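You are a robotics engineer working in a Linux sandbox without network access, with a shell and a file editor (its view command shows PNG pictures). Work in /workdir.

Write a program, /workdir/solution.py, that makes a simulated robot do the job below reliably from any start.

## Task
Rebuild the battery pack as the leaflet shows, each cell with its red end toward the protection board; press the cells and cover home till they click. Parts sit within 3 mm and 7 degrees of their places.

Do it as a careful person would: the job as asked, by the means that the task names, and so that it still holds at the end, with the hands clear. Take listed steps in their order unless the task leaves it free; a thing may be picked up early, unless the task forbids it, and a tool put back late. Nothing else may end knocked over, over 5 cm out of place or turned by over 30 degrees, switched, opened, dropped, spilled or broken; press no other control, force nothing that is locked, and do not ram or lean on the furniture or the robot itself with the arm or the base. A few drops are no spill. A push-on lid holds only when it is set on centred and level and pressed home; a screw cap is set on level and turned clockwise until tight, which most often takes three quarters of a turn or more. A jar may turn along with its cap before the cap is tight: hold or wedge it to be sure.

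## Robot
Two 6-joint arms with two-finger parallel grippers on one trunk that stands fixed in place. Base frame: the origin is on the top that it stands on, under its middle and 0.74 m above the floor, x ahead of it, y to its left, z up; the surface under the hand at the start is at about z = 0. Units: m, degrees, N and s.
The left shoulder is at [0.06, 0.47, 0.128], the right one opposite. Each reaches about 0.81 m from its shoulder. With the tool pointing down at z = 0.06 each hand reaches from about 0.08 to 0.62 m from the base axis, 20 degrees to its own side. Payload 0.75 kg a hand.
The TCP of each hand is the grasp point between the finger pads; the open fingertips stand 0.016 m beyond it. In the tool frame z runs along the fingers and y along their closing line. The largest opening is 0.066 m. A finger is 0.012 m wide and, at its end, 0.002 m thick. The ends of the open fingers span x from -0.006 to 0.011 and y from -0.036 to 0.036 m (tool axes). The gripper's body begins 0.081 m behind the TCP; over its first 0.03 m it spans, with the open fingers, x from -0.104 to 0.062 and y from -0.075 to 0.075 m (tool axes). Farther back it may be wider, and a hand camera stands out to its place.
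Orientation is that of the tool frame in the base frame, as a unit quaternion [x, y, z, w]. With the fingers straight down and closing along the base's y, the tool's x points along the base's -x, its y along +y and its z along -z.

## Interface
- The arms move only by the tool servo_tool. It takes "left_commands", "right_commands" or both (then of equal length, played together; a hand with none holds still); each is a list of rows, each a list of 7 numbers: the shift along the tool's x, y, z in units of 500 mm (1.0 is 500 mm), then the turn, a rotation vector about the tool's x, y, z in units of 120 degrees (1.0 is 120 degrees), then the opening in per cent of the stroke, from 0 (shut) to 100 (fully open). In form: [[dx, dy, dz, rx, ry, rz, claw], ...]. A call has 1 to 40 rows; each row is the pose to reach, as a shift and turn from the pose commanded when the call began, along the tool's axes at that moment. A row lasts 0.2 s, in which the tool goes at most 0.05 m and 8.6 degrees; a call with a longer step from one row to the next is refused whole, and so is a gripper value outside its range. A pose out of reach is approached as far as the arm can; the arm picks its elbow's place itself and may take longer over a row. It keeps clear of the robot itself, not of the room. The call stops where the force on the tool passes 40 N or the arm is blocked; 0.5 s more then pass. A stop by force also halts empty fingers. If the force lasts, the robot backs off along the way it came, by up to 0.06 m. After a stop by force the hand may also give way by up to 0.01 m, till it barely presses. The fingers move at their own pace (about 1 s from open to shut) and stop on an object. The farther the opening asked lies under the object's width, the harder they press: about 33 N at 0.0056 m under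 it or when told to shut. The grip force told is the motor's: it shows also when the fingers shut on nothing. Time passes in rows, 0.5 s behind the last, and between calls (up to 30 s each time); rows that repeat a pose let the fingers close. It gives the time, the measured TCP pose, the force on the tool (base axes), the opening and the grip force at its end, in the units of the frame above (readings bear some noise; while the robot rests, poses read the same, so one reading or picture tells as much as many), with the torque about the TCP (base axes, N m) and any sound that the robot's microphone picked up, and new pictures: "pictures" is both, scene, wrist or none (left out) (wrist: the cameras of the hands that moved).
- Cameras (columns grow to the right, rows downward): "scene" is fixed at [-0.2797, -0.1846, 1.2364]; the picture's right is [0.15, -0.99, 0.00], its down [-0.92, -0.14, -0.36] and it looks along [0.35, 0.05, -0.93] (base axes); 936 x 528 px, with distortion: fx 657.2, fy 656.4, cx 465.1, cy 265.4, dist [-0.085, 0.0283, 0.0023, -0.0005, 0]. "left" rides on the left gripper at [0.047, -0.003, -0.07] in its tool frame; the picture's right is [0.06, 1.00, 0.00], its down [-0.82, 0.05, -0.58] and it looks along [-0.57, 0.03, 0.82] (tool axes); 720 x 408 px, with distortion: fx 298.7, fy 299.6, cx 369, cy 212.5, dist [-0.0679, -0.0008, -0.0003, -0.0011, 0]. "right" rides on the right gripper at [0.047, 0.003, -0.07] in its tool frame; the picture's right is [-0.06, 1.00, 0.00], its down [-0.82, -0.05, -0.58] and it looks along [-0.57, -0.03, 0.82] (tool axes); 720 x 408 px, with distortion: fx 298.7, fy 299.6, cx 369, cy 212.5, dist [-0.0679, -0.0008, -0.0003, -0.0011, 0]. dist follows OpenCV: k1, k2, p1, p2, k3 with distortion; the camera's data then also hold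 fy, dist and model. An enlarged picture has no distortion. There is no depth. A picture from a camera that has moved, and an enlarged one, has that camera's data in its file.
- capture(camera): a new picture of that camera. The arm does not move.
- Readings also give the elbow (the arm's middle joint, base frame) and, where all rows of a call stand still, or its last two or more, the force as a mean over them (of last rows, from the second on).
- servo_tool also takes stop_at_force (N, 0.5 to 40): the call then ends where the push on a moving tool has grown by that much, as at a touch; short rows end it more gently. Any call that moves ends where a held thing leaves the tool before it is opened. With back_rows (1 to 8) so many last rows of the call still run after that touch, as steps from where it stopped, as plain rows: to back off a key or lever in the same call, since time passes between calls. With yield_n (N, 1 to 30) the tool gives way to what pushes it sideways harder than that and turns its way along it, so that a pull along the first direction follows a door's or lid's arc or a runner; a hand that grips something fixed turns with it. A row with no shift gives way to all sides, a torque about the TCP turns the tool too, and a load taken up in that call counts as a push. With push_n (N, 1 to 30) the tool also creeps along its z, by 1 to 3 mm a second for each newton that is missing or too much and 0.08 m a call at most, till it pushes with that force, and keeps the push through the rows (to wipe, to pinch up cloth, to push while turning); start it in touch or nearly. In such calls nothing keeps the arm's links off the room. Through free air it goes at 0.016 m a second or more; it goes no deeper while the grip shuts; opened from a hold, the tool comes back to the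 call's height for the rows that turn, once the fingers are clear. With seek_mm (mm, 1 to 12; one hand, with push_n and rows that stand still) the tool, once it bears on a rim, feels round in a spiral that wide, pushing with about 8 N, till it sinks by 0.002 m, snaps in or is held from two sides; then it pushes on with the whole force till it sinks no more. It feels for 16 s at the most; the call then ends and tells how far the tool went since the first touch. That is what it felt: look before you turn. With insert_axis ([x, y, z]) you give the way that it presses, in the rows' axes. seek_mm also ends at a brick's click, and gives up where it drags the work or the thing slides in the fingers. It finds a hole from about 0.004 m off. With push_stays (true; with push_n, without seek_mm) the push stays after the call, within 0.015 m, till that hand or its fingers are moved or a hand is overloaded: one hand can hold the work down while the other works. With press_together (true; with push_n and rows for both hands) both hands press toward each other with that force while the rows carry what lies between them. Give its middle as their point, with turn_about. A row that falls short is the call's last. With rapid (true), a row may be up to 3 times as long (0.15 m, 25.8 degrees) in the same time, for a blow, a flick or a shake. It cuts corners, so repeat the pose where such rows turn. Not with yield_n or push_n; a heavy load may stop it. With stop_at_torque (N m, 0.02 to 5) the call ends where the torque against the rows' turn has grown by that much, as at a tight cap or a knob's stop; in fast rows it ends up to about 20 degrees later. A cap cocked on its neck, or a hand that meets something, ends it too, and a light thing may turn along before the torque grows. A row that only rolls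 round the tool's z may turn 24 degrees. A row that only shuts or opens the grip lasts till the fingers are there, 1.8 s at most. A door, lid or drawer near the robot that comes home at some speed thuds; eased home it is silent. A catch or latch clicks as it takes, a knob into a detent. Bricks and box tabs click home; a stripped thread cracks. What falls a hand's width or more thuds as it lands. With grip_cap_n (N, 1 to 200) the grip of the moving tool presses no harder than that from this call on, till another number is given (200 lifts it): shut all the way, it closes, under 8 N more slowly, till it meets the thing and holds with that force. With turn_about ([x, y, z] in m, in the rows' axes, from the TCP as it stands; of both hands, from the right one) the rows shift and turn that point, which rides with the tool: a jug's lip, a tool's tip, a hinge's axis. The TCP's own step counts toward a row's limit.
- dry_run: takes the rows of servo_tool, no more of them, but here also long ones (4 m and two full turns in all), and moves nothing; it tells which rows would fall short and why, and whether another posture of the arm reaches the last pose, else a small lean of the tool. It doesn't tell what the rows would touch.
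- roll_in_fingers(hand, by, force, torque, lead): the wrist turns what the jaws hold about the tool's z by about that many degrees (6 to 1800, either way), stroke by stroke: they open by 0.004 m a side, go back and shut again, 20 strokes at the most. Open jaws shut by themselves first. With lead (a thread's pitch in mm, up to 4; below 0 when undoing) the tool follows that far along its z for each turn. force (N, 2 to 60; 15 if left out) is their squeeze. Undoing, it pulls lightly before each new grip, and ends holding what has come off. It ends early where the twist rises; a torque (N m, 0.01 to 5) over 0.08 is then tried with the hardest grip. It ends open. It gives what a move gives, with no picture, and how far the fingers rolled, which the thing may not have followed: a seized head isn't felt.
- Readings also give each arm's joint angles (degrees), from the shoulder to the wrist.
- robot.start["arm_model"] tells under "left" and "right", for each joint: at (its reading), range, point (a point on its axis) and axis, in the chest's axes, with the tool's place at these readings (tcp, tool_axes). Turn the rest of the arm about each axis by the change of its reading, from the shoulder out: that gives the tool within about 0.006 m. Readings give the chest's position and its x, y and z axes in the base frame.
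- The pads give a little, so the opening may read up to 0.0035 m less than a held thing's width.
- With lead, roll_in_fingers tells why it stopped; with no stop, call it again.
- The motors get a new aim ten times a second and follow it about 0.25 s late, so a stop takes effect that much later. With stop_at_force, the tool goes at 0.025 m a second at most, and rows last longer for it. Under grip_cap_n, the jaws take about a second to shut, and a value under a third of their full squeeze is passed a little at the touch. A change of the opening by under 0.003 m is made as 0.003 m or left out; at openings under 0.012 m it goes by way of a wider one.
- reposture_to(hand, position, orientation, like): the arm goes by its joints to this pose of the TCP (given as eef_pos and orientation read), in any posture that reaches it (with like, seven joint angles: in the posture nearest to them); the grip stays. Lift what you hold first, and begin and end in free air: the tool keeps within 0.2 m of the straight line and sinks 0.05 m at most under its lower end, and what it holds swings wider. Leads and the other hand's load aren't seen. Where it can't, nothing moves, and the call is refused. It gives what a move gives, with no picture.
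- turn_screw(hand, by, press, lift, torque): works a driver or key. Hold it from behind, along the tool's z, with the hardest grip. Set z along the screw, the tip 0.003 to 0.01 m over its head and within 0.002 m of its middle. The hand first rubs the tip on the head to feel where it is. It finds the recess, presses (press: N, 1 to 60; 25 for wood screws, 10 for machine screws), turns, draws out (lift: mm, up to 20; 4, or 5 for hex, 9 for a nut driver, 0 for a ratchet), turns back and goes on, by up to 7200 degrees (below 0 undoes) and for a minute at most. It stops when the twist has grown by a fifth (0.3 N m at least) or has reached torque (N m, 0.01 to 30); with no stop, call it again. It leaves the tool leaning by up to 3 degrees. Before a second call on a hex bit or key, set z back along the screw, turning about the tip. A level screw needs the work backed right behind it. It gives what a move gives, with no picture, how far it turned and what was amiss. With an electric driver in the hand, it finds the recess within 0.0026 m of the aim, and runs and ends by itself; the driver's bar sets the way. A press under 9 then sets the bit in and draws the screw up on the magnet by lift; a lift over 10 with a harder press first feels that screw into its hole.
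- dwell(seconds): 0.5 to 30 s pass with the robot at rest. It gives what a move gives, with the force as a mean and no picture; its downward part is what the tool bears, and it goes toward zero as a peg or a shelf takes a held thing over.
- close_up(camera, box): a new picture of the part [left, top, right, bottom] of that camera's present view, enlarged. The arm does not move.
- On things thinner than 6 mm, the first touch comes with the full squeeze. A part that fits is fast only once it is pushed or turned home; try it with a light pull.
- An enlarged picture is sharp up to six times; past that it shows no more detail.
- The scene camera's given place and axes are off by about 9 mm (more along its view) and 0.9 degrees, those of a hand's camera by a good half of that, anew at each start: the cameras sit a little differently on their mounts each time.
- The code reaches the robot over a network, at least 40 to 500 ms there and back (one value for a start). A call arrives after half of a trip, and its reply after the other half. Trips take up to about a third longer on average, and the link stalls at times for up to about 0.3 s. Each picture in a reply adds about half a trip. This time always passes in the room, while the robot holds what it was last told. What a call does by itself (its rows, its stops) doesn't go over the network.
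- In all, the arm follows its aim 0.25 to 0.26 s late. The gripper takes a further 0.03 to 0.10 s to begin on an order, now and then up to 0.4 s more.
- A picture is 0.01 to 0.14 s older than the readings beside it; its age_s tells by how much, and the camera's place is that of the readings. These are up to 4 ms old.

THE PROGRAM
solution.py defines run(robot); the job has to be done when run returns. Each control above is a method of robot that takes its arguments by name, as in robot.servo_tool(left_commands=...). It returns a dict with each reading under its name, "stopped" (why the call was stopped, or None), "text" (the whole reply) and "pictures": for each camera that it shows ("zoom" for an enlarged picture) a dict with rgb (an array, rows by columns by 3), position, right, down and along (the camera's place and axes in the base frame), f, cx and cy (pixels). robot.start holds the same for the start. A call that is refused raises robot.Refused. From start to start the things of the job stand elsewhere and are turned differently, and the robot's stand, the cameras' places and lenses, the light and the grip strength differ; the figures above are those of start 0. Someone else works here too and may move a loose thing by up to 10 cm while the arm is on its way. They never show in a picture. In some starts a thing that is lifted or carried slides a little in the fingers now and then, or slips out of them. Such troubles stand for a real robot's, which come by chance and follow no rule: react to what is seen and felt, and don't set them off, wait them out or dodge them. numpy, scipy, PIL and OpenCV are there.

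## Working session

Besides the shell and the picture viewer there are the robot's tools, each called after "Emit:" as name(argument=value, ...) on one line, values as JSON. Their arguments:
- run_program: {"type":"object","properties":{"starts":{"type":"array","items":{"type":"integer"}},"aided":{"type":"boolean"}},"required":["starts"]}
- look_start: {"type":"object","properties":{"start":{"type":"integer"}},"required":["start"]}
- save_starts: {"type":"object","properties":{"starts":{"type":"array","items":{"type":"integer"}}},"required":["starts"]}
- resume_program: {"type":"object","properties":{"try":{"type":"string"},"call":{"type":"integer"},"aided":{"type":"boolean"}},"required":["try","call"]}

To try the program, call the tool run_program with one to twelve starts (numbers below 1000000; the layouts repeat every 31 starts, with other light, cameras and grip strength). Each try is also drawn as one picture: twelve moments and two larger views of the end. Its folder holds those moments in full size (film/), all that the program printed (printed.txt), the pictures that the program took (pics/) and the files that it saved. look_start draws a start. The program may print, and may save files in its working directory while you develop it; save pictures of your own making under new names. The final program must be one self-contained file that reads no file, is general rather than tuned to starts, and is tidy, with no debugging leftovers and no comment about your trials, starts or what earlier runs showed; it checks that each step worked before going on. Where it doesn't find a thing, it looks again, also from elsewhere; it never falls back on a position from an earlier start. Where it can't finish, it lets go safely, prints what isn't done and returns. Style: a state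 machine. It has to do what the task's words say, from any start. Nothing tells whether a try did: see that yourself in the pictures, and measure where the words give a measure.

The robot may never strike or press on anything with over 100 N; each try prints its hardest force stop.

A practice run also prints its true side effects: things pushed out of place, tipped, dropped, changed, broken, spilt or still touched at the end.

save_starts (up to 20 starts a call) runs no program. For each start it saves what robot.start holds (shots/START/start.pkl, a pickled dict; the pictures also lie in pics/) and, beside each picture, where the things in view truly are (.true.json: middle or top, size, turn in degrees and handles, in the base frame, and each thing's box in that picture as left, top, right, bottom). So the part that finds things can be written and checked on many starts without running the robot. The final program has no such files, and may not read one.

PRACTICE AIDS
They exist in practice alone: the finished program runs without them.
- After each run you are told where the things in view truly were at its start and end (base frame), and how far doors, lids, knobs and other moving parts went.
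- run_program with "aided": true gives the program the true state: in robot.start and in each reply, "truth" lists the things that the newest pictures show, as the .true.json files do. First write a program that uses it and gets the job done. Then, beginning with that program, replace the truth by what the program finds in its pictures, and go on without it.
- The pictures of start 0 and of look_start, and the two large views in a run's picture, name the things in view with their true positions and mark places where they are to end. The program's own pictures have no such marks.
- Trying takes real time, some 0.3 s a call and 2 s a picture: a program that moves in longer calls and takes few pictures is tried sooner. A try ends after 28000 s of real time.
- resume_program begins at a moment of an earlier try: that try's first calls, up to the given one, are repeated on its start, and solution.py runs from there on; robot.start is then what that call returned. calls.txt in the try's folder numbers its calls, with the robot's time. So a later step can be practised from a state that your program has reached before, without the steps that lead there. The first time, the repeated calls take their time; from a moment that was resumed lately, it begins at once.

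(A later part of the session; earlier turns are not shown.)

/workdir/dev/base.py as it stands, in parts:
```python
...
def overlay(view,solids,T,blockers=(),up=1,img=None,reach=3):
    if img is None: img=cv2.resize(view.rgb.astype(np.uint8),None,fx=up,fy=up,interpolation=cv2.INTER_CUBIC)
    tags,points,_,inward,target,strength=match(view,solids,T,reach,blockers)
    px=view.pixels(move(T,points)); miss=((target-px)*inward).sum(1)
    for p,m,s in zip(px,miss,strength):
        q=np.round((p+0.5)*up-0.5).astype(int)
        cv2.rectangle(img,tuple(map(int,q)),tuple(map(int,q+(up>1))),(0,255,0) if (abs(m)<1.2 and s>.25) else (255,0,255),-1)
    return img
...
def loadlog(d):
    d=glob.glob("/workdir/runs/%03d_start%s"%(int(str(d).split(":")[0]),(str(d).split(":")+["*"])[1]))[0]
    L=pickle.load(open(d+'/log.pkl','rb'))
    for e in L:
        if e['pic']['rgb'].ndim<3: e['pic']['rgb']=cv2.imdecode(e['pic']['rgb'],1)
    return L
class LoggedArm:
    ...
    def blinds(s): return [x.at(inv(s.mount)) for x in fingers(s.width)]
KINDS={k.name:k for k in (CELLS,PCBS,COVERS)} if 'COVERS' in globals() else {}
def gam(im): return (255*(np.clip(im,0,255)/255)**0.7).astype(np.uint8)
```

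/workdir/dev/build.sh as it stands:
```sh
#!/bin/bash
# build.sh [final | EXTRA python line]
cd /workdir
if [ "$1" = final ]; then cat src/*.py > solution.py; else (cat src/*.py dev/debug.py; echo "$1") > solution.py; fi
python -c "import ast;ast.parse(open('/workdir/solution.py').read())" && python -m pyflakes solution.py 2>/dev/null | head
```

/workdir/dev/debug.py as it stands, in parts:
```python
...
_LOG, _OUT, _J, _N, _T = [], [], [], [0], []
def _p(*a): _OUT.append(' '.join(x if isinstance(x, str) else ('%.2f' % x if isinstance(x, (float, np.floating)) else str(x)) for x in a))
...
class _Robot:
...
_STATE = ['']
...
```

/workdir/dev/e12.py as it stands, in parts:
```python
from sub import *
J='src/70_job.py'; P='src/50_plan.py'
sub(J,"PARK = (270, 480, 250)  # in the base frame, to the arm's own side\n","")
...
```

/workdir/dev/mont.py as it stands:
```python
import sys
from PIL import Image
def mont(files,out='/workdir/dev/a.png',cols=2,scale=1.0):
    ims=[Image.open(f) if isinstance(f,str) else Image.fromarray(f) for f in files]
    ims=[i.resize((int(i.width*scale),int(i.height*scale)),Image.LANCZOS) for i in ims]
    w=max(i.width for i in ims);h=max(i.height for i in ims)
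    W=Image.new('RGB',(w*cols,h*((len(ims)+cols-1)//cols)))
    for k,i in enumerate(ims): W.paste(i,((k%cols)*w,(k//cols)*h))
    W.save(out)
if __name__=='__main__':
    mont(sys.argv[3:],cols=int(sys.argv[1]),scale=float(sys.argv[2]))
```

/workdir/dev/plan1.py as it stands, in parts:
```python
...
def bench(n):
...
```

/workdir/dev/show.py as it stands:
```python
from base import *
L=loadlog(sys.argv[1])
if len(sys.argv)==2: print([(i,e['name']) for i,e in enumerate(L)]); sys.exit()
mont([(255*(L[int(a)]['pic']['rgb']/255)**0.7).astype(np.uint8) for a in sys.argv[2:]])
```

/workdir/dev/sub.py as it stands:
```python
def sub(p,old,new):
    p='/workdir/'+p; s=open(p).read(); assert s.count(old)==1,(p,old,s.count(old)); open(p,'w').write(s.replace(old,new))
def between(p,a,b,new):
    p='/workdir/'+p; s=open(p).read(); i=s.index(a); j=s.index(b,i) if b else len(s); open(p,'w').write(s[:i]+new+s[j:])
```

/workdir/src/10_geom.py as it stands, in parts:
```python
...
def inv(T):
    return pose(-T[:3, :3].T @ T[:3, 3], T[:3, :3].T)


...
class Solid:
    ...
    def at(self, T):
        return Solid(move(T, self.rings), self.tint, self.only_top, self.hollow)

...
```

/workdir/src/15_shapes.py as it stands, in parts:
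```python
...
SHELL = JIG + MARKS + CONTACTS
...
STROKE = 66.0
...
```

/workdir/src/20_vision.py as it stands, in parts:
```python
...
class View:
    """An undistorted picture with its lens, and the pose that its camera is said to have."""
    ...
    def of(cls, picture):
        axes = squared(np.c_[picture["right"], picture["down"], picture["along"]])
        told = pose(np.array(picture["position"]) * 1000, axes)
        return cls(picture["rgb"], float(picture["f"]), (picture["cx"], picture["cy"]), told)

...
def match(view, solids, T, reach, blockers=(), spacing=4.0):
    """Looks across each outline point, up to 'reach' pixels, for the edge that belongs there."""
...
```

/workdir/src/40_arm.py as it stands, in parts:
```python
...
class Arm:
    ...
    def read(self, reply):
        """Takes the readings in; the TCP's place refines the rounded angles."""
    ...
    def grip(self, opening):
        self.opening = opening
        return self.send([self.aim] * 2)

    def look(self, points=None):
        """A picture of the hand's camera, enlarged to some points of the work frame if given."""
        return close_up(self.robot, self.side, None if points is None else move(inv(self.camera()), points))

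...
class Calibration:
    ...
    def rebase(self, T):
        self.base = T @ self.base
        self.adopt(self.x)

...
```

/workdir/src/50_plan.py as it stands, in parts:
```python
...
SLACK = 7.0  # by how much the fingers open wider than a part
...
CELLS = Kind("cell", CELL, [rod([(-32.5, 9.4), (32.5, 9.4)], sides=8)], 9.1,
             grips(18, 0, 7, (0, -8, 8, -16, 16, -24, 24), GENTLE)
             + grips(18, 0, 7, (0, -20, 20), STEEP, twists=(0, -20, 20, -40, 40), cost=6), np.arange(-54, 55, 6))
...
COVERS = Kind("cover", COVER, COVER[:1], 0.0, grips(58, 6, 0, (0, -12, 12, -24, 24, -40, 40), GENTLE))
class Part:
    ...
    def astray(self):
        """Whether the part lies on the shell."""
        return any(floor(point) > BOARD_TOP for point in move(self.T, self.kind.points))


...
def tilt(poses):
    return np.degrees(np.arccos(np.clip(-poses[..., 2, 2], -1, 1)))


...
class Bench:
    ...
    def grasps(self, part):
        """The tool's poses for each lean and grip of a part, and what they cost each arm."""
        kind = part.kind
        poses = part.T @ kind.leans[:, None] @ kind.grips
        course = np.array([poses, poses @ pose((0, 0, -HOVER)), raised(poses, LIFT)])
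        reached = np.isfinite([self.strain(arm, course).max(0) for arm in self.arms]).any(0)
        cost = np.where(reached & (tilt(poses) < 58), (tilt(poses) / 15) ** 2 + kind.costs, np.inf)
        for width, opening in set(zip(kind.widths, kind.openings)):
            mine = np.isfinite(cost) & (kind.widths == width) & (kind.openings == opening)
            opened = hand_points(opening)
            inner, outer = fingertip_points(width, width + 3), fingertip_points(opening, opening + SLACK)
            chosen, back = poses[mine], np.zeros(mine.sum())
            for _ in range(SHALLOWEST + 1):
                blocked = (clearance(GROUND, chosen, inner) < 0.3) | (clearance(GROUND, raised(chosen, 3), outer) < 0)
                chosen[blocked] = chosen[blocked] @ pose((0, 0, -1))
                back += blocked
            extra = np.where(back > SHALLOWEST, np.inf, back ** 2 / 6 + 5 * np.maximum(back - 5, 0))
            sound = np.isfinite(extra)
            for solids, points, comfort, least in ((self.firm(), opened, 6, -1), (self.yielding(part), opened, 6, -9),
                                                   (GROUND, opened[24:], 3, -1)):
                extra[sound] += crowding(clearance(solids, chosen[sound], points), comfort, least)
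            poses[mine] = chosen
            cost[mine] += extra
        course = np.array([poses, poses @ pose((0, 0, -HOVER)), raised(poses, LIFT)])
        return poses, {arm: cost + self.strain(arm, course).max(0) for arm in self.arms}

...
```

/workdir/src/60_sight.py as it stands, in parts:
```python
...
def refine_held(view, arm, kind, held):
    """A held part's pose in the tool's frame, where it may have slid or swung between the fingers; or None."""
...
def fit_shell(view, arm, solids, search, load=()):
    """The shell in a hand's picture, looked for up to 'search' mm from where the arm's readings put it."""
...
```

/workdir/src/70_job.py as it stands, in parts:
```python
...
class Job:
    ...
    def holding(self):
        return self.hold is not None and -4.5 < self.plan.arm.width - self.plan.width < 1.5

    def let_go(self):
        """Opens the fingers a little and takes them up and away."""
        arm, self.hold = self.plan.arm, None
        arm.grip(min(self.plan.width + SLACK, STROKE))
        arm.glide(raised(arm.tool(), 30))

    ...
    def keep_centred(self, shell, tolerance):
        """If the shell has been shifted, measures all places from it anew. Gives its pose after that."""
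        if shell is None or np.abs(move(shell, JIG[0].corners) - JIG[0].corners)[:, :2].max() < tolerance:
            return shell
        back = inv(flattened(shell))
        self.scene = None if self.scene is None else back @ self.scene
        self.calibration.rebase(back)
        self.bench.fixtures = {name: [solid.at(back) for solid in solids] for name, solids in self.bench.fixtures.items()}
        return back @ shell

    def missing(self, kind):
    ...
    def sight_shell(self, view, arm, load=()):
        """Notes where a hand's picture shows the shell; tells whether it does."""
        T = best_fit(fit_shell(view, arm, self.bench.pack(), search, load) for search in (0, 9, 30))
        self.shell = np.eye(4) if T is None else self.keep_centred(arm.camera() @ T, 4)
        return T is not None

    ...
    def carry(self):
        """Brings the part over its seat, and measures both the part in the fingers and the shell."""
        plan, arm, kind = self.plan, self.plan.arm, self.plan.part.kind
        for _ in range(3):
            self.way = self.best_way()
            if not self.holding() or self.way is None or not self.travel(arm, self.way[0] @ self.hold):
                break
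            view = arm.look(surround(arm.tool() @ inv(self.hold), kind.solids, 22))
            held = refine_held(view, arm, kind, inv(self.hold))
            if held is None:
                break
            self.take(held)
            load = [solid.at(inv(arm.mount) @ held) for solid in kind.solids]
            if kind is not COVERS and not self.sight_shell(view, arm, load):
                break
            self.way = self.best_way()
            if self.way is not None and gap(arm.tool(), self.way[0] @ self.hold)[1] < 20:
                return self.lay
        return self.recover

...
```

```bash
cd /workdir; sed -n '/> search/,$p' runs/026_start310008/log.txt | grep  "twist\|width\|refine_held\|back_off\|!" | cut -c1-200
```

```text
   plan protection board right -27.49 (229.8 -18.7 -0.0|y-149.7 p0.0 r-0.0) (229.8 -18.7 11.0|t0) try 1 twist -45
   width 7.80 held (3.0 -0.0 26.9|y-179.7 p-2.8 r6.3)
   refine_held (-0.3 -0.0 25.3|y179.8 p-3.5 r0.6) 0.46/191(e0.19/78) 0.91/138(e0.84/81)
   ! call 62 right None [] [-2.8 -4.4 21.8]
> back_off call 62
   refine_held (-0.7 -0.2 25.0|y-179.8 p-5.6 r0.9) 0.90/135(e0.84/80)
   ! call 77 right None [] [-2.9 -4.3 21.8]
> back_off call 77
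   refine_held (-1.1 -0.1 25.5|y-179.6 p-4.8 r0.7) 0.99/130(e1.00/78)
   plan cell 3 of the far row left -7.64 (-150.1 -81.8 14.1|y-0.3 p-0.0 r-0.0) (-148.1 -83.0 9.7|t28) try 1 twist -40
   width 17.10 held (3.0 -0.0 11.1|y0.0 p28.1 r0.0)
   refine_held (11.7 0.2 14.6|y1.8 p28.6 r0.8) 0.35/147(e0.03/58) 0.95/151(e0.97/61)
   ! call 120 left None ['heard: snap'] [ 0.7 -2.5 15.3]
   plan cell 2 of the far row right -7.63 (111.9 -84.3 14.1|y111.2 p-0.0 r0.0) (111.4 -86.6 9.7|t28) try 1 twist -40
   width 16.80 held (3.6 -0.0 11.1|y0.2 p-28.2 r0.0)
   refine_held (3.4 0.1 10.9|y-0.7 p-28.8 r0.4) 0.89/225(e0.86/139)
   ! call 156 right None ['heard: snap'] [ 1.   1.9 14.2]
   plan cell 1 of the far row right -7.63 (174.1 -118.0 14.1|y-133.6 p0.0 r0.0) (173.6 -120.4 9.7|t28) try 1 twist 40
   width 16.80 held (3.5 0.0 10.7|y0.6 p27.8 r0.0)
   refine_held (4.5 0.2 11.8|y0.1 p34.1 r-0.2) 0.97/158(e0.97/66)
   ! call 188 right None ['heard: snap'] [-1.  -1.  15.5]
   ! call 189 right None [] [-0.5  0.  22.3]
   plan cell 1 of the near row right -7.62 (-71.1 -115.4 14.1|y41.3 p-0.0 r0.0) (-71.8 -117.7 9.7|t28) try 1 twist 40
   width 17.10 held (2.3 -0.0 10.4|y0.6 p-28.2 r0.0)
   refine_held (2.3 0.1 9.5|y-1.2 p-34.4 r0.8) 0.86/225(e0.90/147)
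   ! call 218 right None ['heard: snap'] [ 2.   0.  15.3]
   ! call 219 right None [] [-0.9 -5.  22.2]
   ! call 220 right stopped in row 3 (right hand): the held thing left the tool; the commanded pose is now the measured one ['stopped in row 3 (right hand): the held thing left the tool; the commanded
   plan cell 2 of the near row left -7.44 (-180.8 0.7 14.1|y-179.8 p-0.0 r0.0) (-182.4 0.1 10.5|t26) try 1 twist 40
   width 16.80 held (3.7 0.0 14.0|y179.7 p24.2 r-0.0)
   refine_held (5.9 0.1 12.3|y-179.6 p22.8 r0.3) 0.92/184(e0.96/107)
   ! call 257 left None ['heard: snap'] [-1.8  3.9  4.4]
   plan cell 3 of the near row right -7.40 (-183.0 83.7 14.0|y-57.2 p-0.1 r-0.0) (-185.1 84.7 9.6|t29) try 1 twist 40
   width 16.80 held (5.6 -0.0 10.5|y0.3 p-28.4 r0.0)
   refine_held (3.5 0.1 8.5|y-0.1 p-27.0 r0.2) 0.89/232(e0.92/139)
   ! call 286 right None ['heard: snap'] [0.6 6.9 2.8]
   plan cover right 0.00 (19.7 89.1 4.7|y-0.0 p0.0 r-0.0) (19.7 89.1 10.7|t0) try 1 twist 0
   width 56.30 held (3.8 -0.0 21.3|y179.7 p0.2 r-0.0)
   refine_held (3.6 0.1 21.3|y179.9 p0.2 r-0.4) 1.00/789(e1.00/59)
   ! call 333 right None ['heard: snap'] [-1.1  0.9 15.5]
   plan cover right 0.08 (20.6 88.1 5.0|y0.0 p0.0 r-0.4) (20.6 88.2 11.0|t0) try 1 twist 0
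cpu {'begin': 0, 'survey': 2, 'calibrate': 10, 'search': 0, 'choose': 44, 'approach': 13, 'grasp': 0, 'carry': 1, 'lay': 0, 'back_off': 0, 'check': 0, 'press': 0, 'inspect': 0, 'take_aim': 0, 'finish'
```

```bash
cd /workdir/dev; cat > e1.py <<'E'
from sub import *
p='src/70_job.py'
sub(p,"arm.grip(min(self.plan.width + SLACK, STROKE))","arm.grip(min(max(self.plan.width, arm.width) + SLACK, STROKE))")
sub(p,"""        self.calibration.rebase(back)
""","""        self.calibration.rebase(back)
        for part in self.bench.loose:
            part.T = part.T if part.astray() else back @ part.T
""")
p='src/50_plan.py'
sub(p,"""        cost = np.where(reached & (tilt(poses) < 58), (tilt(poses) / 15) ** 2 + kind.costs, np.inf)
""","""        allowed = reached & (tilt(poses) < 58) & ~((kind.twists != 0) & part.astray())
        cost = np.where(allowed, (tilt(poses) / 15) ** 2 + kind.costs, np.inf)
""")
E
python e1.py; cd ..; python - <<'E'
import glob,re
n=0
for f in sorted(glob.glob('runs/0*_start*/log.txt')):
    L=open(f).read().split('\n'); n+=1
    seat=None
    for i,l in enumerate(L):
        m=re.match(r'   plan (\D.*?) (right|left) ',l)
        if m and 'try' in l: seat=m.group(1)
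        if l.startswith('> '): st=l.split()[1]
        if ('left the tool' in l and st in('grasp','carry','lay')) or 'thud' in l or l.startswith('> recover'):
            print(f[5:-8],seat,st,re.sub(r'\[.stopped.*?one.','[',l)[:150])
print(n)
E
```

```text
014_start2 protection board recover > recover call 51
014_start2 cell 1 of the far row recover > recover call 123
014_start2 cell 1 of the far row recover > recover call 182
015_start13 cover recover > recover call 443
016_start1 cell 3 of the far row carry    ! call 173 left stopped in row 8 (left hand): the held thing left the tool; the commanded pose is now the measured one [] [ 1.2 -1.  -0.2]
016_start1 cell 3 of the far row recover > recover call 173
016_start27 cell 2 of the far row grasp    ! call 122 left stopped in row 7 (left hand): the held thing left the tool; the commanded pose is now the measured one [] [-1.6  1.6  0.2]
016_start27 cell 2 of the far row recover > recover call 122
018_start70 cell 1 of the far row grasp    ! call 111 right stopped in row 7 (right hand): the held thing left the tool; the commanded pose is now the measured one [] [0.6 1.7 0.3]
018_start70 cell 1 of the far row recover > recover call 111
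018_start83 cover recover > recover call 392
024_start70 cell 3 of the far row carry    ! call 114 left stopped in row 5 (left hand): the held thing left the tool; the commanded pose is now the measured one [] [-0.8 -0.2  0.1]
024_start70 cell 3 of the far row recover > recover call 114
024_start91 protection board recover > recover call 54
024_start91 cell 2 of the near row grasp    ! call 239 left stopped in row 6 (left hand): the held thing left the tool; the commanded pose is now the measured one [] [ 0.7 -1.2  0.4]
024_start91 cell 2 of the near row recover > recover call 239
025_start310000 cell 1 of the near row recover > recover call 257
025_start310005 cell 1 of the near row recover > recover call 269
026_start310012 cell 1 of the far row grasp    ! call 131 right stopped in row 4 (right hand): the held thing left the tool; the commanded pose is now the measured one [] [ 0.8  2.6 -0.4]
026_start310012 cell 1 of the far row grasp    ! call 148 left stopped in row 5 (left hand): the held thing left the tool; the commanded pose is now the measured one [] [-0.1 -2.6  0.9]
026_start310012 cell 1 of the far row grasp    ! call 164 right stopped in row 5 (right hand): the held thing left the tool; the commanded pose is now the measured one [] [1.4 1.5 0.5]
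026_start310012 cell 1 of the far row grasp    ! call 178 right stopped in row 5 (right hand): the held thing left the tool; the commanded pose is now the measured one [] [0.3 0.  0.6]
026_start310012 cell 3 of the far row grasp    ! call 257 left stopped in row 1 (left hand): the held thing left the tool; the commanded pose is now the measured one [] [0.6 0.5 2.4]
45
```

```bash
cd /workdir; for s in 310000 310005; do grep -B14 -A22 "> recover" runs/025_start$s/log.txt | grep -v "pic " | cut -c1-210; echo ======; done
```

```text
> grasp call 246
      glide True (138.7 -196.6 22.6|t30) [-0.7  1.2 -0.3] [0.6 0.9 2.5]
      settle True [ 0.3 -0.1 -1.1] 0.33
      glide True (136.4 -207.1 6.9|t30) [0.2 0.3 1.3] [ 2.  -0.9  6.3]
      settle False [0.3 0.4 1.2] 0.28
      grip True 0 17.00 (137.3 -208.0 5.9|t30)
      glide True (137.9 -209.2 51.4|t30) [ 0.7 -1.1  0.6] [ 0.3 -0.1 -5.1]
   width 17.00 held (1.8 -0.0 12.0|y-179.9 p-0.4 r0.0)
> carry call 253
   refine_held (0.5 0.0 14.8|y-179.7 p-1.0 r0.0) 0.83/180(e0.80/79)
   fit_shell [0.6 0.  0.5 0.3 0.1 0. ] 0.85/454(e0.34/82)
   fit_shell [ 3.7  0.   0.5  0.3  0.3 -0.1] 0.76/370(e0.24/67)
   fit_shell [ 3.7  0.   0.5  0.3  0.3 -0.1] 0.76/370(e0.24/67)
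> recover call 257
      glide True (77.9 -80.4 17.8|t1) [ 0.4 -0.4 -0.1] [0.5 1.2 2.6]
      glide True (78.3 -80.7 13.1|t1) [ 0.4 -0.3  0.1] [0.4 1.1 2.5]
      grip True 25.00 24.80 (78.5 -80.8 12.1|t1)
      glide True (80.2 -81.4 42.8|t1) [ 1.7 -0.7  0.7] [ 0.5 -0.5 -3.8]
> survey call 263
   find_shell (-0.1 0.0 0.6|y-0.0 p-0.0 r-0.1) 0.76/897(e0.70/305) 0.45/906(e0.24/312) 0.39/892(e0.05/301)
   loose ce(78.5 -81.6 14.1|y0.1 p-0.0 r0.0) co(19.9 88.7 4.7|y-0.0 p0.1 r-0.1)
> search call 266
   loose ce(78.5 -81.6 14.1|y0.1 p-0.0 r0.0) co(19.9 88.7 4.7|y-0.0 p0.1 r-0.1)
> choose call 266
   plan cell 1 of the near row right 1.33 (78.5 -81.6 14.1|y0.1 p-0.0 r0.0) (86.5 -81.6 7.1|t0) try 2 twist 0
> approach call 266
   refine_part (79.2 -81.6 14.1|y0.2 p0.8 r-0.0) 0.99/315(e0.99/92)
   plan right 1.41 (87.3 -81.6 7.2|t1)
> grasp call 270
      glide True (86.2 -82.2 27.4|t1) [-0.8 -0.6  0.2] [-0.1  1.4  2.7]
      settle True [-0.8 -0.6  0.2] 0.52
      glide True (87.4 -81.3 7.2|t1) [0.2 0.3 0. ] [-0.3  1.4  2.7]
      settle True [0.2 0.3 0. ] 0.23
      grip True 0 17.00 (87.9 -81.7 7.0|t1)
======
> grasp call 260
      glide True (36.8 -112.3 27.2|t12) [ 1.6  1.2 -0.6] [1.2 1.4 1. ]
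      settle True [-0.  -0.6 -1. ] 0.65
      glide True (35.8 -116.9 9.3|t12) [-0.6  0.6  1. ] [0.9 0.5 2. ]
      settle True [-0.3  0.5  0.5] 0.35
      grip True 0 17.00 (36.1 -117.0 8.5|t12)
      glide True (37.6 -118.9 51.1|t13) [ 1.4 -1.9 -2.4] [ 0.3 -0.7 -3.2]
   width 17.00 held (2.8 0.0 10.4|y179.8 p-0.1 r-0.0)
> carry call 266
   refine_held (0.9 -0.1 12.3|y-179.5 p1.9 r0.0) 0.82/162(e0.87/76)
   fit_shell [ 0.5  0.   0.1  0.3 -0.1  0.1] 0.88/510(e0.39/74)
   fit_shell [ 0.5  0.   0.1  0.3 -0.1  0.1] 0.87/409(e0.37/60)
   fit_shell [ 3.8  0.   0.1  0.3 -0.3  0.1] 0.76/424(e0.14/71)
> recover call 269
      glide True (49.5 -76.1 16.5|t2) [-0.6  2.   1.2] [-1.6  2.1  2.1]
      glide True (49.6 -76.6 9.9|t2) [ 0.1 -0.5 -0.4] [-0.4  0.7  1.7]
      grip True 25.00 25.20 (49.9 -76.7 9.4|t2)
      glide True (51.1 -75.5 39.0|t2) [ 1.3  1.2 -0.4] [ 0.3 -0.5 -3.1]
> survey call 277
   find_shell (0.2 -0.0 0.4|y0.0 p-0.2 r-0.2) 0.85/1149(e0.88/386) 0.45/1165(e0.25/402) 0.42/1145(e0.06/381)
   loose ce(49.2 -75.0 14.1|y-89.5 p-0.1 r-0.0) co(20.1 89.1 4.7|y0.0 p-0.1 r0.0)
> search call 280
   loose ce(49.2 -75.0 14.1|y-89.5 p-0.1 r-0.0) co(20.1 89.1 4.7|y0.0 p-0.1 r0.0)
> choose call 280
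   plan cell 1 of the near row right 0.69 (49.2 -75.0 14.1|y-89.5 p-0.1 r-0.0) (49.2 -75.0 7.1|t0) try 2 twist 0
> approach call 280
   refine_part (47.9 -76.4 14.1|y-89.2 p3.1 r-0.0) 0.92/229(e0.89/71)
   plan right 1.02 (47.9 -76.8 7.1|t3)
> grasp call 284
      glide True (45.6 -74.8 28.1|t3) [-2.2  0.9  1. ] [-0.4  1.8  3.1]
      settle True [0.5 0.2 0.6] 0.23
      glide True (47.8 -76.6 5.9|t3) [-0.1  0.2 -1.2] [1.3 0.1 5.1]
      settle False [-0.1  0.2 -1.2] 0.22
      grip True 0 17.00 (47.6 -77.0 5.9|t3)
======
```

```bash
cd /workdir/dev; cat > t45.py <<'E'
from base import *
ims=[]
for d in ('25:310000','25:310005'):
    L=loadlog(d)
    k=[i for i,e in enumerate(L) if e['name']=='carry' and L[i+1]['name']=='survey'][0]; e=L[k]
    arm=LoggedArm(e); v=View.of(e['pic'])
    held=refine_held(v,arm,CELLS,inv(e['hold'])); load=[s.at(inv(arm.mount)@held) for s in CELLS.solids]
    pack=SHELL+[s.at(T) for n,T in e['placed'] for s in KINDS[n].solids]
    f=fit_shell(v,arm,pack,0,load)
    for o in set(f.owner):
        m=(f.owner==o)&f.ends
        if m.any(): print(o,pack[o].tint,pack[o].middle,m.sum(),f.found[m].sum())
    ims.append(overlay(v,pack,f.T,arm.blinds()+load,up=2,img=cv2.resize(gam(v.rgb),None,fx=2,fy=2,interpolation=cv2.INTER_CUBIC)))
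mont(ims,cols=1)
E
python t45.py
```

```text
Traceback (most recent call last):
  File "/workdir/dev/t45.py", line 5, in <module>
    k=[i for i,e in enumerate(L) if e['name']=='carry' and L[i+1]['name']=='survey'][0]; e=L[k]
                                                           ~^^^^^
IndexError: list index out of range
```

View /workdir/dev/a.png

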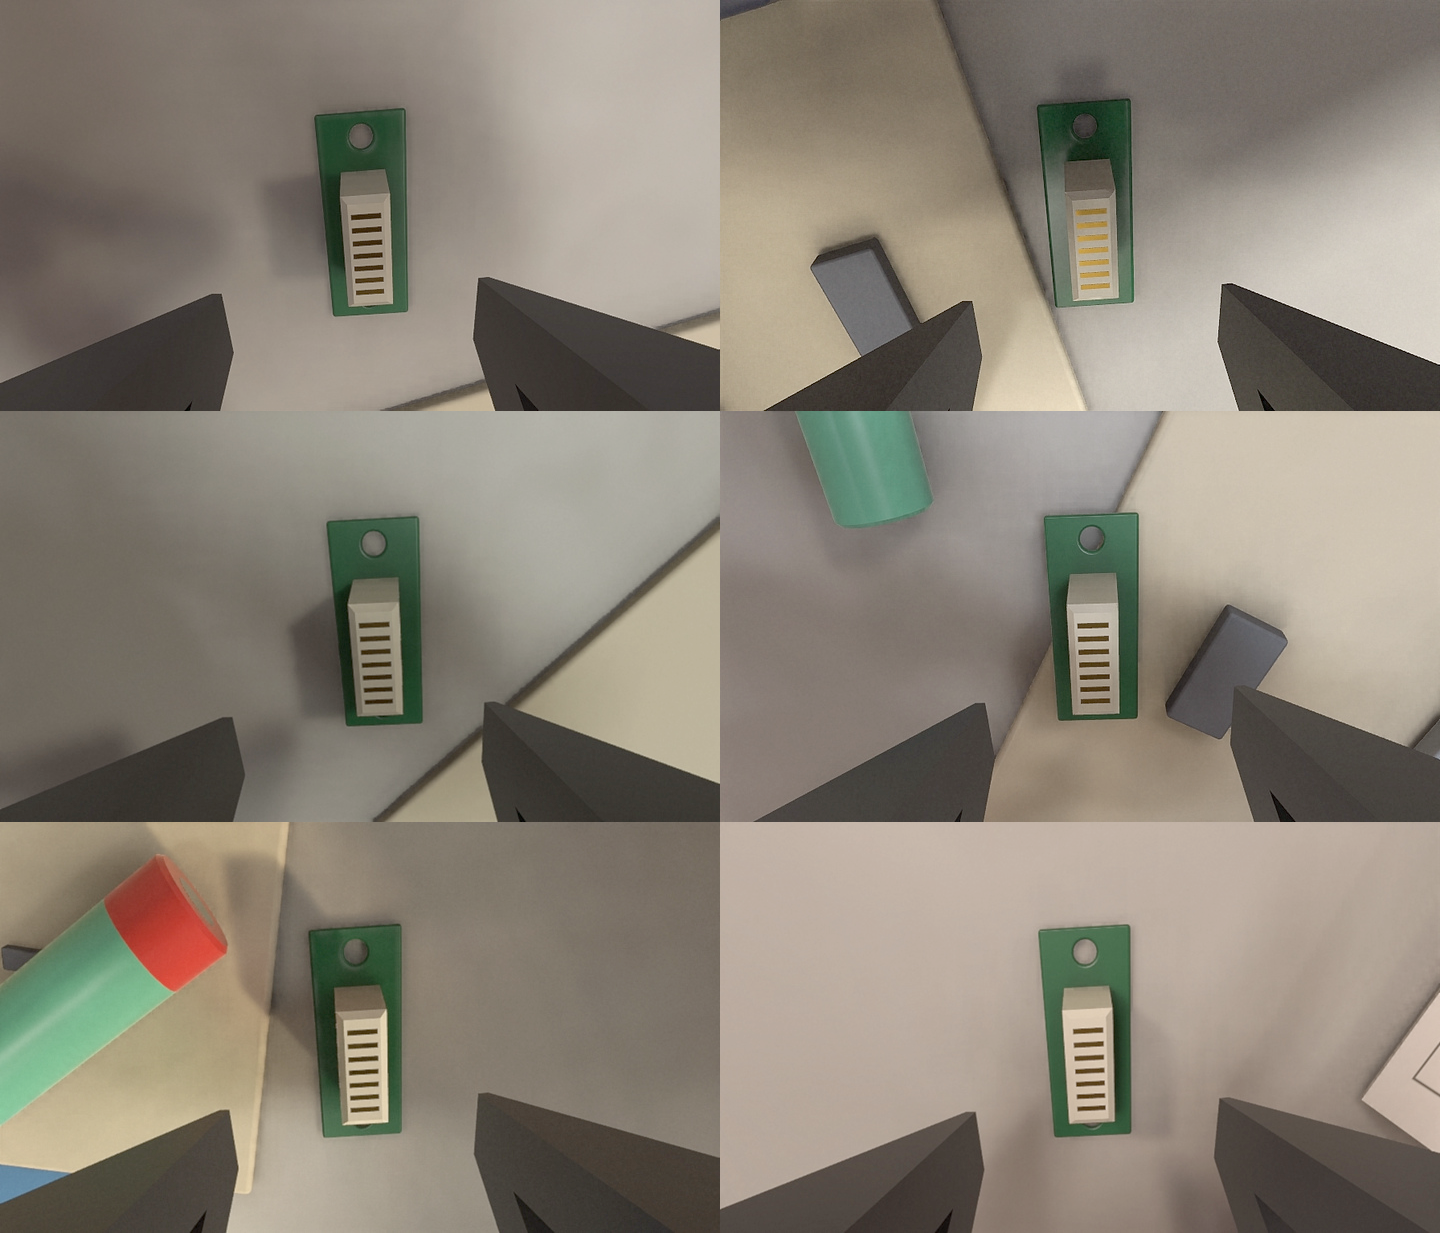

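```bash
cd /workdir/dev; sed -i "s/for i,e in enumerate(L) if e\['name'\]=='carry'/for i,e in enumerate(L[:-1]) if e['name']=='carry'/; s/L\[i+1\]\['name'\]=='survey'/L[i+1]['name'] in ('survey','recover')/" t45.py; python show.py 25:310000; python t45.py
```

```text
[(0, 'begin'), (1, 'survey'), (2, 'survey'), (3, 'calibrate'), (4, 'calibrate'), (5, 'calibrate'), (6, 'calibrate'), (7, 'calibrate'), (8, 'calibrate'), (9, 'calibrate'), (10, 'calibrate'), (11, 'calibrate'), (12, 'calibrate'), (13, 'approach'), (14, 'carry'), (15, 'check'), (16, 'approach'), (17, 'carry'), (18, 'approach'), (19, 'carry'), (20, 'approach'), (21, 'carry'), (22, 'approach'), (23, 'carry'), (24, 'approach'), (25, 'carry'), (26, 'approach'), (27, 'carry'), (28, 'survey'), (29, 'approach'), (30, 'carry'), (31, 'inspect'), (32, 'inspect'), (33, 'take_aim'), (34, 'approach'), (35, 'carry')]
0 grey [0.   0.   9.55] 1 1
14 red [ 21.6  -15.    23.95] 18 17
15 red [21.6  15.   23.95] 21 6
19 cream [104.1   0.   31.4] 1 1
22 green [41.5 15.  26. ] 2 1
25 red [15.17 15.   26.  ] 21 2
29 red [ 15.17 -15.    26.  ] 19 1
0 grey [0.   0.   9.55] 1 1
14 red [ 21.6  -15.    23.95] 17 3
15 red [21.6  15.   23.95] 17 8
22 green [41.5 15.  26. ] 5 3
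25 red [15.17 15.   26.  ] 17 10
29 red [ 15.17 -15.    26.  ] 16 3
```

View /workdir/dev/a.png

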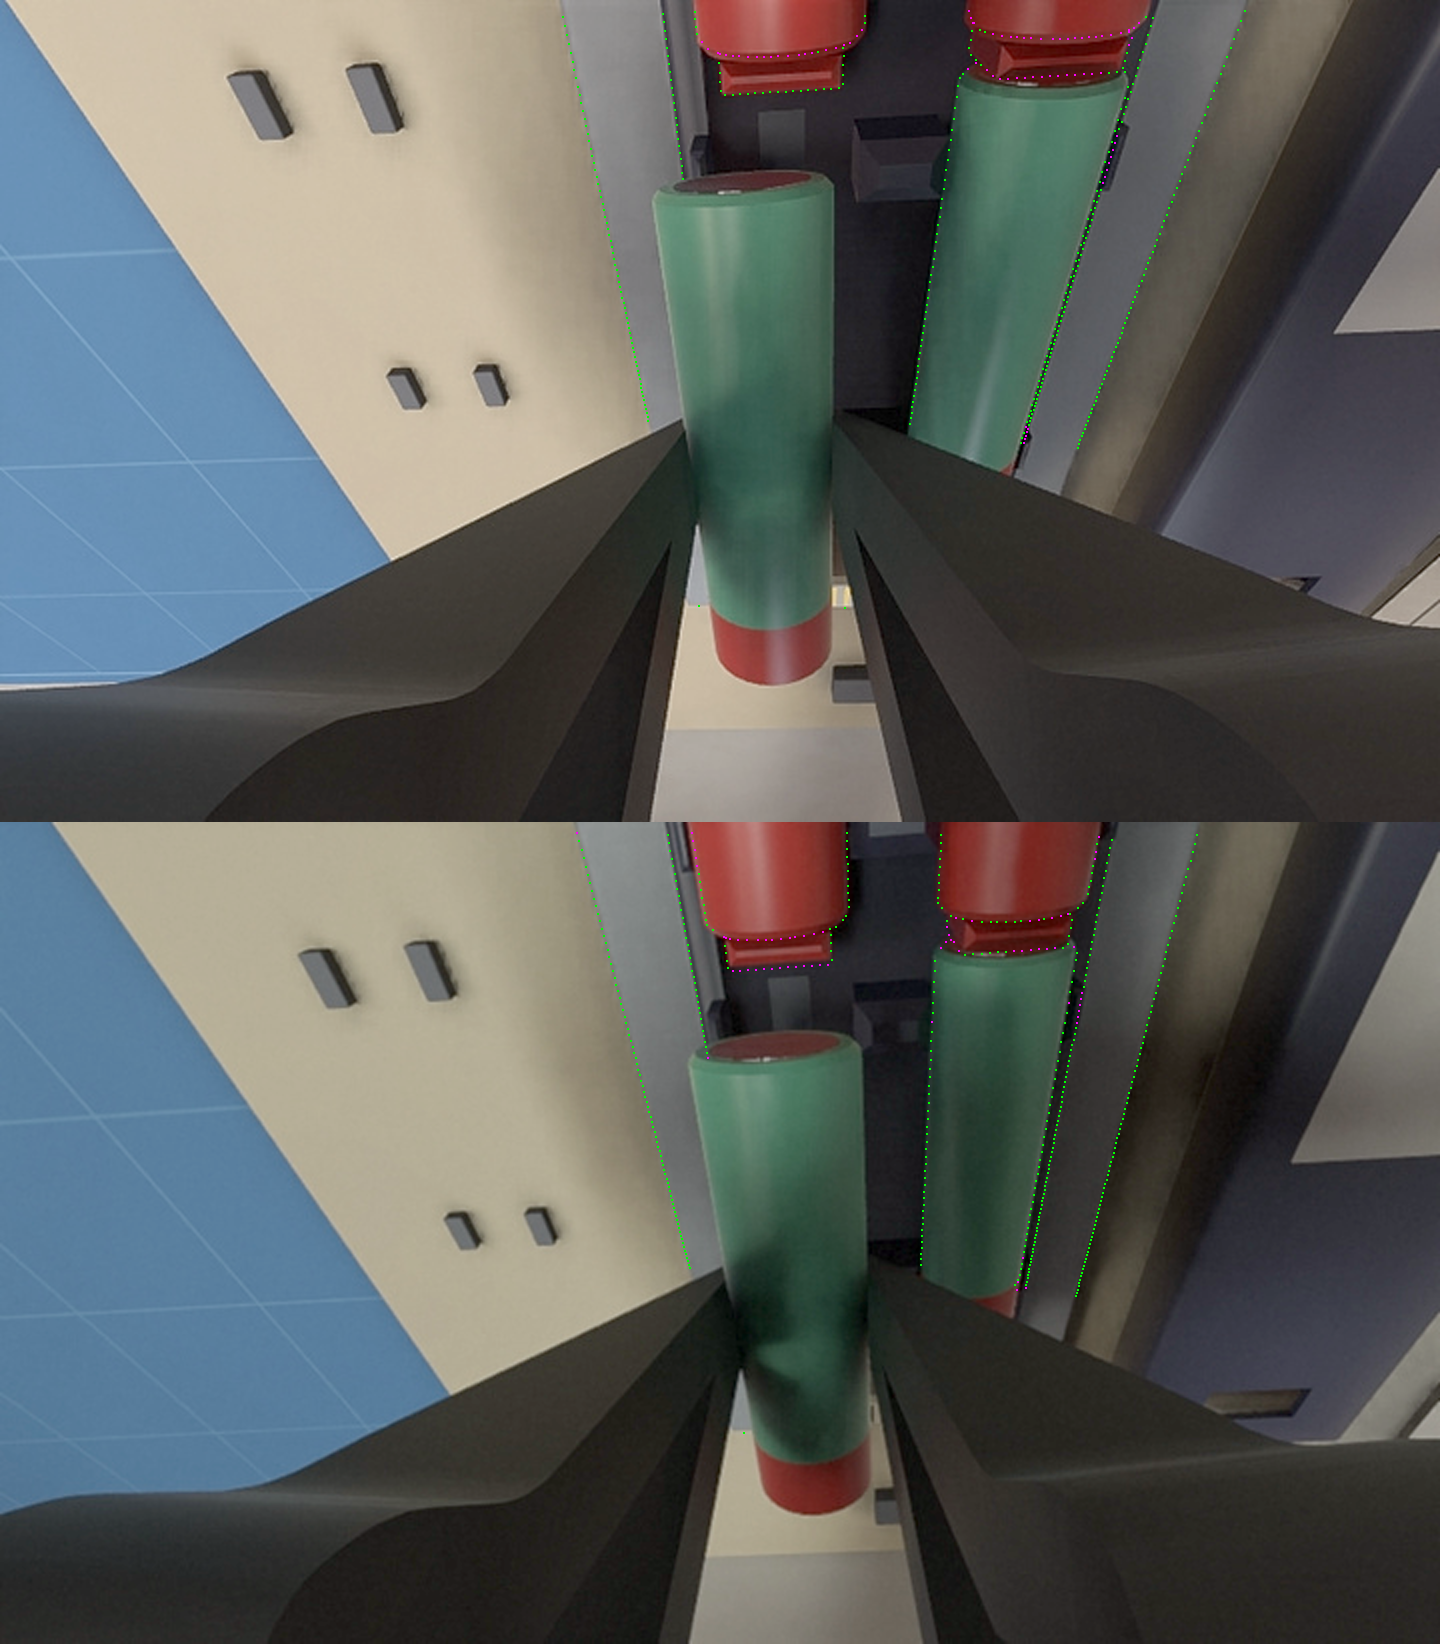

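```bash
cd /workdir/dev; cat > e1.py <<'E'
from sub import *
p='src/70_job.py'
sub(p,"            if kind is not COVERS and not self.sight_shell(view, arm, load):\n","            if not (kind is COVERS or self.sight_shell(view, arm, load) or self.sight_shell(arm.look(), arm, load)):\n")
E
python e1.py; cat > drop.py <<'E'
_DROPPED = {}; _RNG = np.random.default_rng(); _st = _Robot.servo_tool
def _st2(s, **k):
    j = _J[0]
    if _STATE[0] == 'carry' and j.hold is not None and j.holding():
        kind = j.plan.part.kind; key = list(k)[0]; rows = k[key]
        if len(rows) > 6 and _DROPPED.get(kind.name, 0) < DROPS[kind.name][0] and _RNG.random() < DROPS[kind.name][1]:
            _DROPPED[kind.name] = _DROPPED.get(kind.name, 0) + 1; n = _RNG.integers(0, len(rows) - 3)
            k = {key: [r[:6] + [min(100, (j.plan.width + 4) / 0.66) if i >= n else r[6]] for i, r in enumerate(rows)]}
            _p('   DROP', kind.name, n, len(rows))
    return _st(s, **k)
_Robot.servo_tool = _st2
E
./build.sh "$(cat drop.py)
DROPS = {'cell': (2, 0.3), 'protection board': (3, 1), 'cover': (2, 1)}"
```

```text
(no output)
```

Emit:
run_program(starts=[310009,310011,310014,310015])

```text
start 310009: the program ran to its end; ended at 906 s after 557 calls; force stops 0; side effects: none; picture: runs/027_start310009/film.png
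truly, at the start (base frame, m): green protection board middle [0.085, -0.247, 0.01], turned -136.0 degrees; green cell middle [0.151, 0.1, 0.015], turned -90.0 degrees; green cell middle [0.111, 0.007, 0.014], turned 18.0 degrees; green cell middle [0.137, -0.06, 0.016], turned -36.0 degrees; green cell middle [0.137, -0.208, 0.014], turned -179.0 degrees; green cell middle [0.233, 0.118, 0.014], turned 9.0 degrees; green cell middle [0.339, 0.124, 0.014], turned 135.0 degrees; battery cover middle [0.321, -0.07, 0.014], turned -90.0 degrees; battery shell middle [0.233, -0.05, 0.019], turned -90.0 degrees; beige kit board middle [0.233, -0.05, 0.006], turned -90.0 degrees; battery leaflet middle [0.478, -0.05, 0.133], turned -90.0 degrees; grey tray middle [0.338, 0.325, 0.02], turned -90.0 degrees; yellow cloth middle [0.346, 0.346, 0.023], its own corners [[0.367, 0.235, 0.005], [0.377, 0.349, 0.005], [0.267, 0.422, 0.005], [0.401, 0.314, 0.005]], 21% lying open
truly, at the end (base frame, m): green protection board middle [0.233, -0.154, 0.028], turned -90.0 degrees; green cell middle [0.248, -0.037, 0.026], turned -90.0 degrees; green cell middle [0.218, 0.032, 0.026], turned -90.0 degrees; green cell middle [0.218, -0.106, 0.026], turned -90.0 degrees; green cell middle [0.218, -0.037, 0.026], turned -90.0 degrees; green cell middle [0.248, -0.106, 0.026], turned -90.0 degrees; green cell middle [0.248, 0.032, 0.026], turned -91.0 degrees; battery cover middle [0.29, -0.059, 0.022], turned -90.0 degrees; yellow cloth middle [0.346, 0.346, 0.023], its own corners [[0.367, 0.235, 0.005], [0.377, 0.349, 0.005], [0.267, 0.422, 0.005], [0.401, 0.314, 0.005]], 21% lying open; grey tray middle [0.338, 0.325, 0.02], turned -90.0 degrees
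Stopped because the cover took too many tries. Not done: cover.
be su ca ca se ch re su se ch re su se ch re su se ch ch ch re su se ch ch pr ch pr ch re su se ch pr ch pr ch pr ch pr ch in ta re su se ch re ch lo su se ch re ch lo su se ch re ch lo su se ch re ch lo su se ch re ch lo su se ch re ch fi  86 pics 557 calls

start 310011: the program ran to its end; ended at 663 s after 338 calls; force stops 0; side effects: none; picture: runs/027_start310011/film.png
truly, at the start (base frame, m): green protection board middle [0.211, -0.297, 0.01], turned 164.0 degrees; green cell middle [0.124, 0.076, 0.014], turned -134.0 degrees; green cell middle [0.105, 0.009, 0.013], turned 0.0 degrees; green cell middle [0.019, -0.181, 0.009], turned 121.0 degrees; green cell middle [0.135, -0.215, 0.014], turned 44.0 degrees; green cell middle [0.233, 0.13, 0.015], turned 90.0 degrees; green cell middle [0.308, 0.13, 0.015], turned -90.0 degrees; battery cover middle [0.321, -0.07, 0.014], turned -90.0 degrees; battery leaflet middle [0.473, -0.044, 0.133], turned -91.0 degrees; battery shell middle [0.233, -0.05, 0.019], turned -90.0 degrees; beige kit board middle [0.233, -0.05, 0.006], turned -90.0 degrees; grey tray middle [0.338, 0.325, 0.02], turned -90.0 degrees; yellow cloth middle [0.346, 0.347, 0.023], its own corners [[0.367, 0.235, 0.005], [0.377, 0.349, 0.005], [0.267, 0.422, 0.005], [0.401, 0.314, 0.005]], 21% lying open
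truly, at the end (base frame, m): green protection board middle [0.193, -0.215, 0.012], turned -91.0 degrees; green cell middle [0.124, 0.076, 0.014], turned -134.0 degrees; green cell middle [0.105, 0.007, 0.013], turned 0.0 degrees; green cell middle [0.019, -0.181, 0.009], turned 121.0 degrees; green cell middle [0.135, -0.215, 0.014], turned 44.0 degrees; green cell middle [0.233, 0.13, 0.015], turned 90.0 degrees; green cell middle [0.308, 0.13, 0.015], turned -90.0 degrees; battery cover middle [0.321, -0.07, 0.014], turned -90.0 degrees; yellow cloth middle [0.346, 0.347, 0.023], its own corners [[0.367, 0.235, 0.005], [0.377, 0.349, 0.005], [0.267, 0.422, 0.005], [0.401, 0.314, 0.005]], 21% lying open; grey tray middle [0.338, 0.325, 0.02], turned -90.0 degrees
Stopped because a part was not found. Not done: protection board, cell 1 of the far row, cell 2 of the far row, cell 3 of the far row, cell 1 of the near row, cell 2 of the near row, cell 3 of the near row, cover.
be su ca ca se ch re su se ch lo su se ch re su se ch su se ch su se ch fi  84 pics 338 calls

start 310014: the program ran to its end; ended at 815 s after 445 calls; force stops 0; side effects: none; picture: runs/027_start310014/film.png
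truly, at the start (base frame, m): green protection board middle [0.262, -0.301, 0.015], turned 156.0 degrees; green cell middle [0.15, 0.022, 0.009], turned 82.0 degrees; green cell middle [0.201, -0.05, 0.015], turned 90.0 degrees; green cell middle [0.2, -0.129, 0.016], turned 73.0 degrees; green cell middle [0.173, -0.27, 0.014], turned 34.0 degrees; green cell middle [0.269, 0.088, 0.014], turned 164.0 degrees; green cell middle [0.375, 0.079, 0.014], turned -3.0 degrees; battery cover middle [0.371, -0.12, 0.014], turned -90.0 degrees; yellow cloth middle [0.396, 0.296, 0.023], its own corners [[0.417, 0.185, 0.005], [0.427, 0.299, 0.005], [0.317, 0.372, 0.005], [0.451, 0.264, 0.005]], 21% lying open; grey tray middle [0.388, 0.275, 0.02], turned -90.0 degrees; battery shell middle [0.283, -0.1, 0.019], turned -90.0 degrees; beige kit board middle [0.283, -0.1, 0.006], turned -90.0 degrees; battery leaflet middle [0.528, -0.1, 0.133], turned -90.0 degrees
truly, at the end (base frame, m): green protection board middle [0.283, -0.203, 0.028], turned 90.0 degrees; green cell middle [0.268, -0.087, 0.026], turned -90.0 degrees; green cell middle [0.298, -0.018, 0.026], turned -91.0 degrees; battery cover middle [0.283, -0.1, 0.029], turned -90.0 degrees; yellow cloth middle [0.396, 0.296, 0.023], its own corners [[0.417, 0.185, 0.005], [0.427, 0.299, 0.005], [0.317, 0.372, 0.005], [0.451, 0.264, 0.005]], 21% lying open; grey tray middle [0.388, 0.275, 0.02], turned -90.0 degrees; battery shell middle [0.283, -0.1, 0.019], turned -90.0 degrees; beige kit board middle [0.283, -0.1, 0.006], turned -90.0 degrees
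The pack is assembled.
be su ca ca se ch re su se ch re su se ch re su se ch ch ch re su se ch pr ch pr ch pr ch pr ch re su se ch pr ch pr ch in ta re su se ch ta lo ch ta re su se ch ta pr ch fi  60 pics 445 calls

start 310015: the program ran to its end; ended at 753 s after 322 calls; force stops 0; side effects: none; picture: runs/027_start310015/film.png
truly, at the start (base frame, m): green protection board middle [0.102, -0.186, 0.01], turned -78.0 degrees; green cell middle [0.097, 0.216, 0.016], turned 52.0 degrees; green cell middle [0.049, 0.14, 0.009], turned -94.0 degrees; green cell middle [0.068, 0.068, 0.015], turned 12.0 degrees; green cell middle [0.102, -0.114, 0.015], turned 81.0 degrees; green cell middle [0.216, 0.241, 0.014], turned 86.0 degrees; green cell middle [0.283, 0.264, 0.014], turned 175.0 degrees; battery cover middle [0.271, 0.03, 0.014], turned -90.0 degrees; battery leaflet middle [0.428, 0.05, 0.133], turned -90.0 degrees; yellow cloth middle [0.296, 0.447, 0.023], its own corners [[0.317, 0.335, 0.005], [0.327, 0.449, 0.005], [0.217, 0.522, 0.005], [0.351, 0.414, 0.005]], 21% lying open; grey tray middle [0.288, 0.425, 0.02], turned -90.0 degrees; battery shell middle [0.183, 0.05, 0.019], turned -90.0 degrees; beige kit board middle [0.183, 0.05, 0.006], turned -90.0 degrees
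truly, at the end (base frame, m): green protection board middle [0.106, -0.214, 0.007], turned 113.0 degrees; green cell middle [0.097, 0.216, 0.016], turned 52.0 degrees; green cell middle [0.049, 0.14, 0.009], turned -94.0 degrees; green cell middle [0.068, 0.068, 0.015], turned 12.0 degrees; green cell middle [0.102, -0.114, 0.015], turned 81.0 degrees; green cell middle [0.216, 0.241, 0.014], turned 86.0 degrees; green cell middle [0.283, 0.264, 0.014], turned 175.0 degrees; battery cover middle [0.271, 0.03, 0.014], turned -90.0 degrees; yellow cloth middle [0.296, 0.447, 0.023], its own corners [[0.317, 0.335, 0.005], [0.327, 0.449, 0.005], [0.217, 0.522, 0.005], [0.351, 0.414, 0.005]], 21% lying open; grey tray middle [0.288, 0.425, 0.02], turned -90.0 degrees
Stopped because a part was not found. Not done: protection board, cell 1 of the far row, cell 2 of the far row, cell 3 of the far row, cell 1 of the near row, cell 2 of the near row, cell 3 of the near row, cover.
be su ca ca se ch re su se ch su se ch su se ch fi  78 pics 322 calls
```

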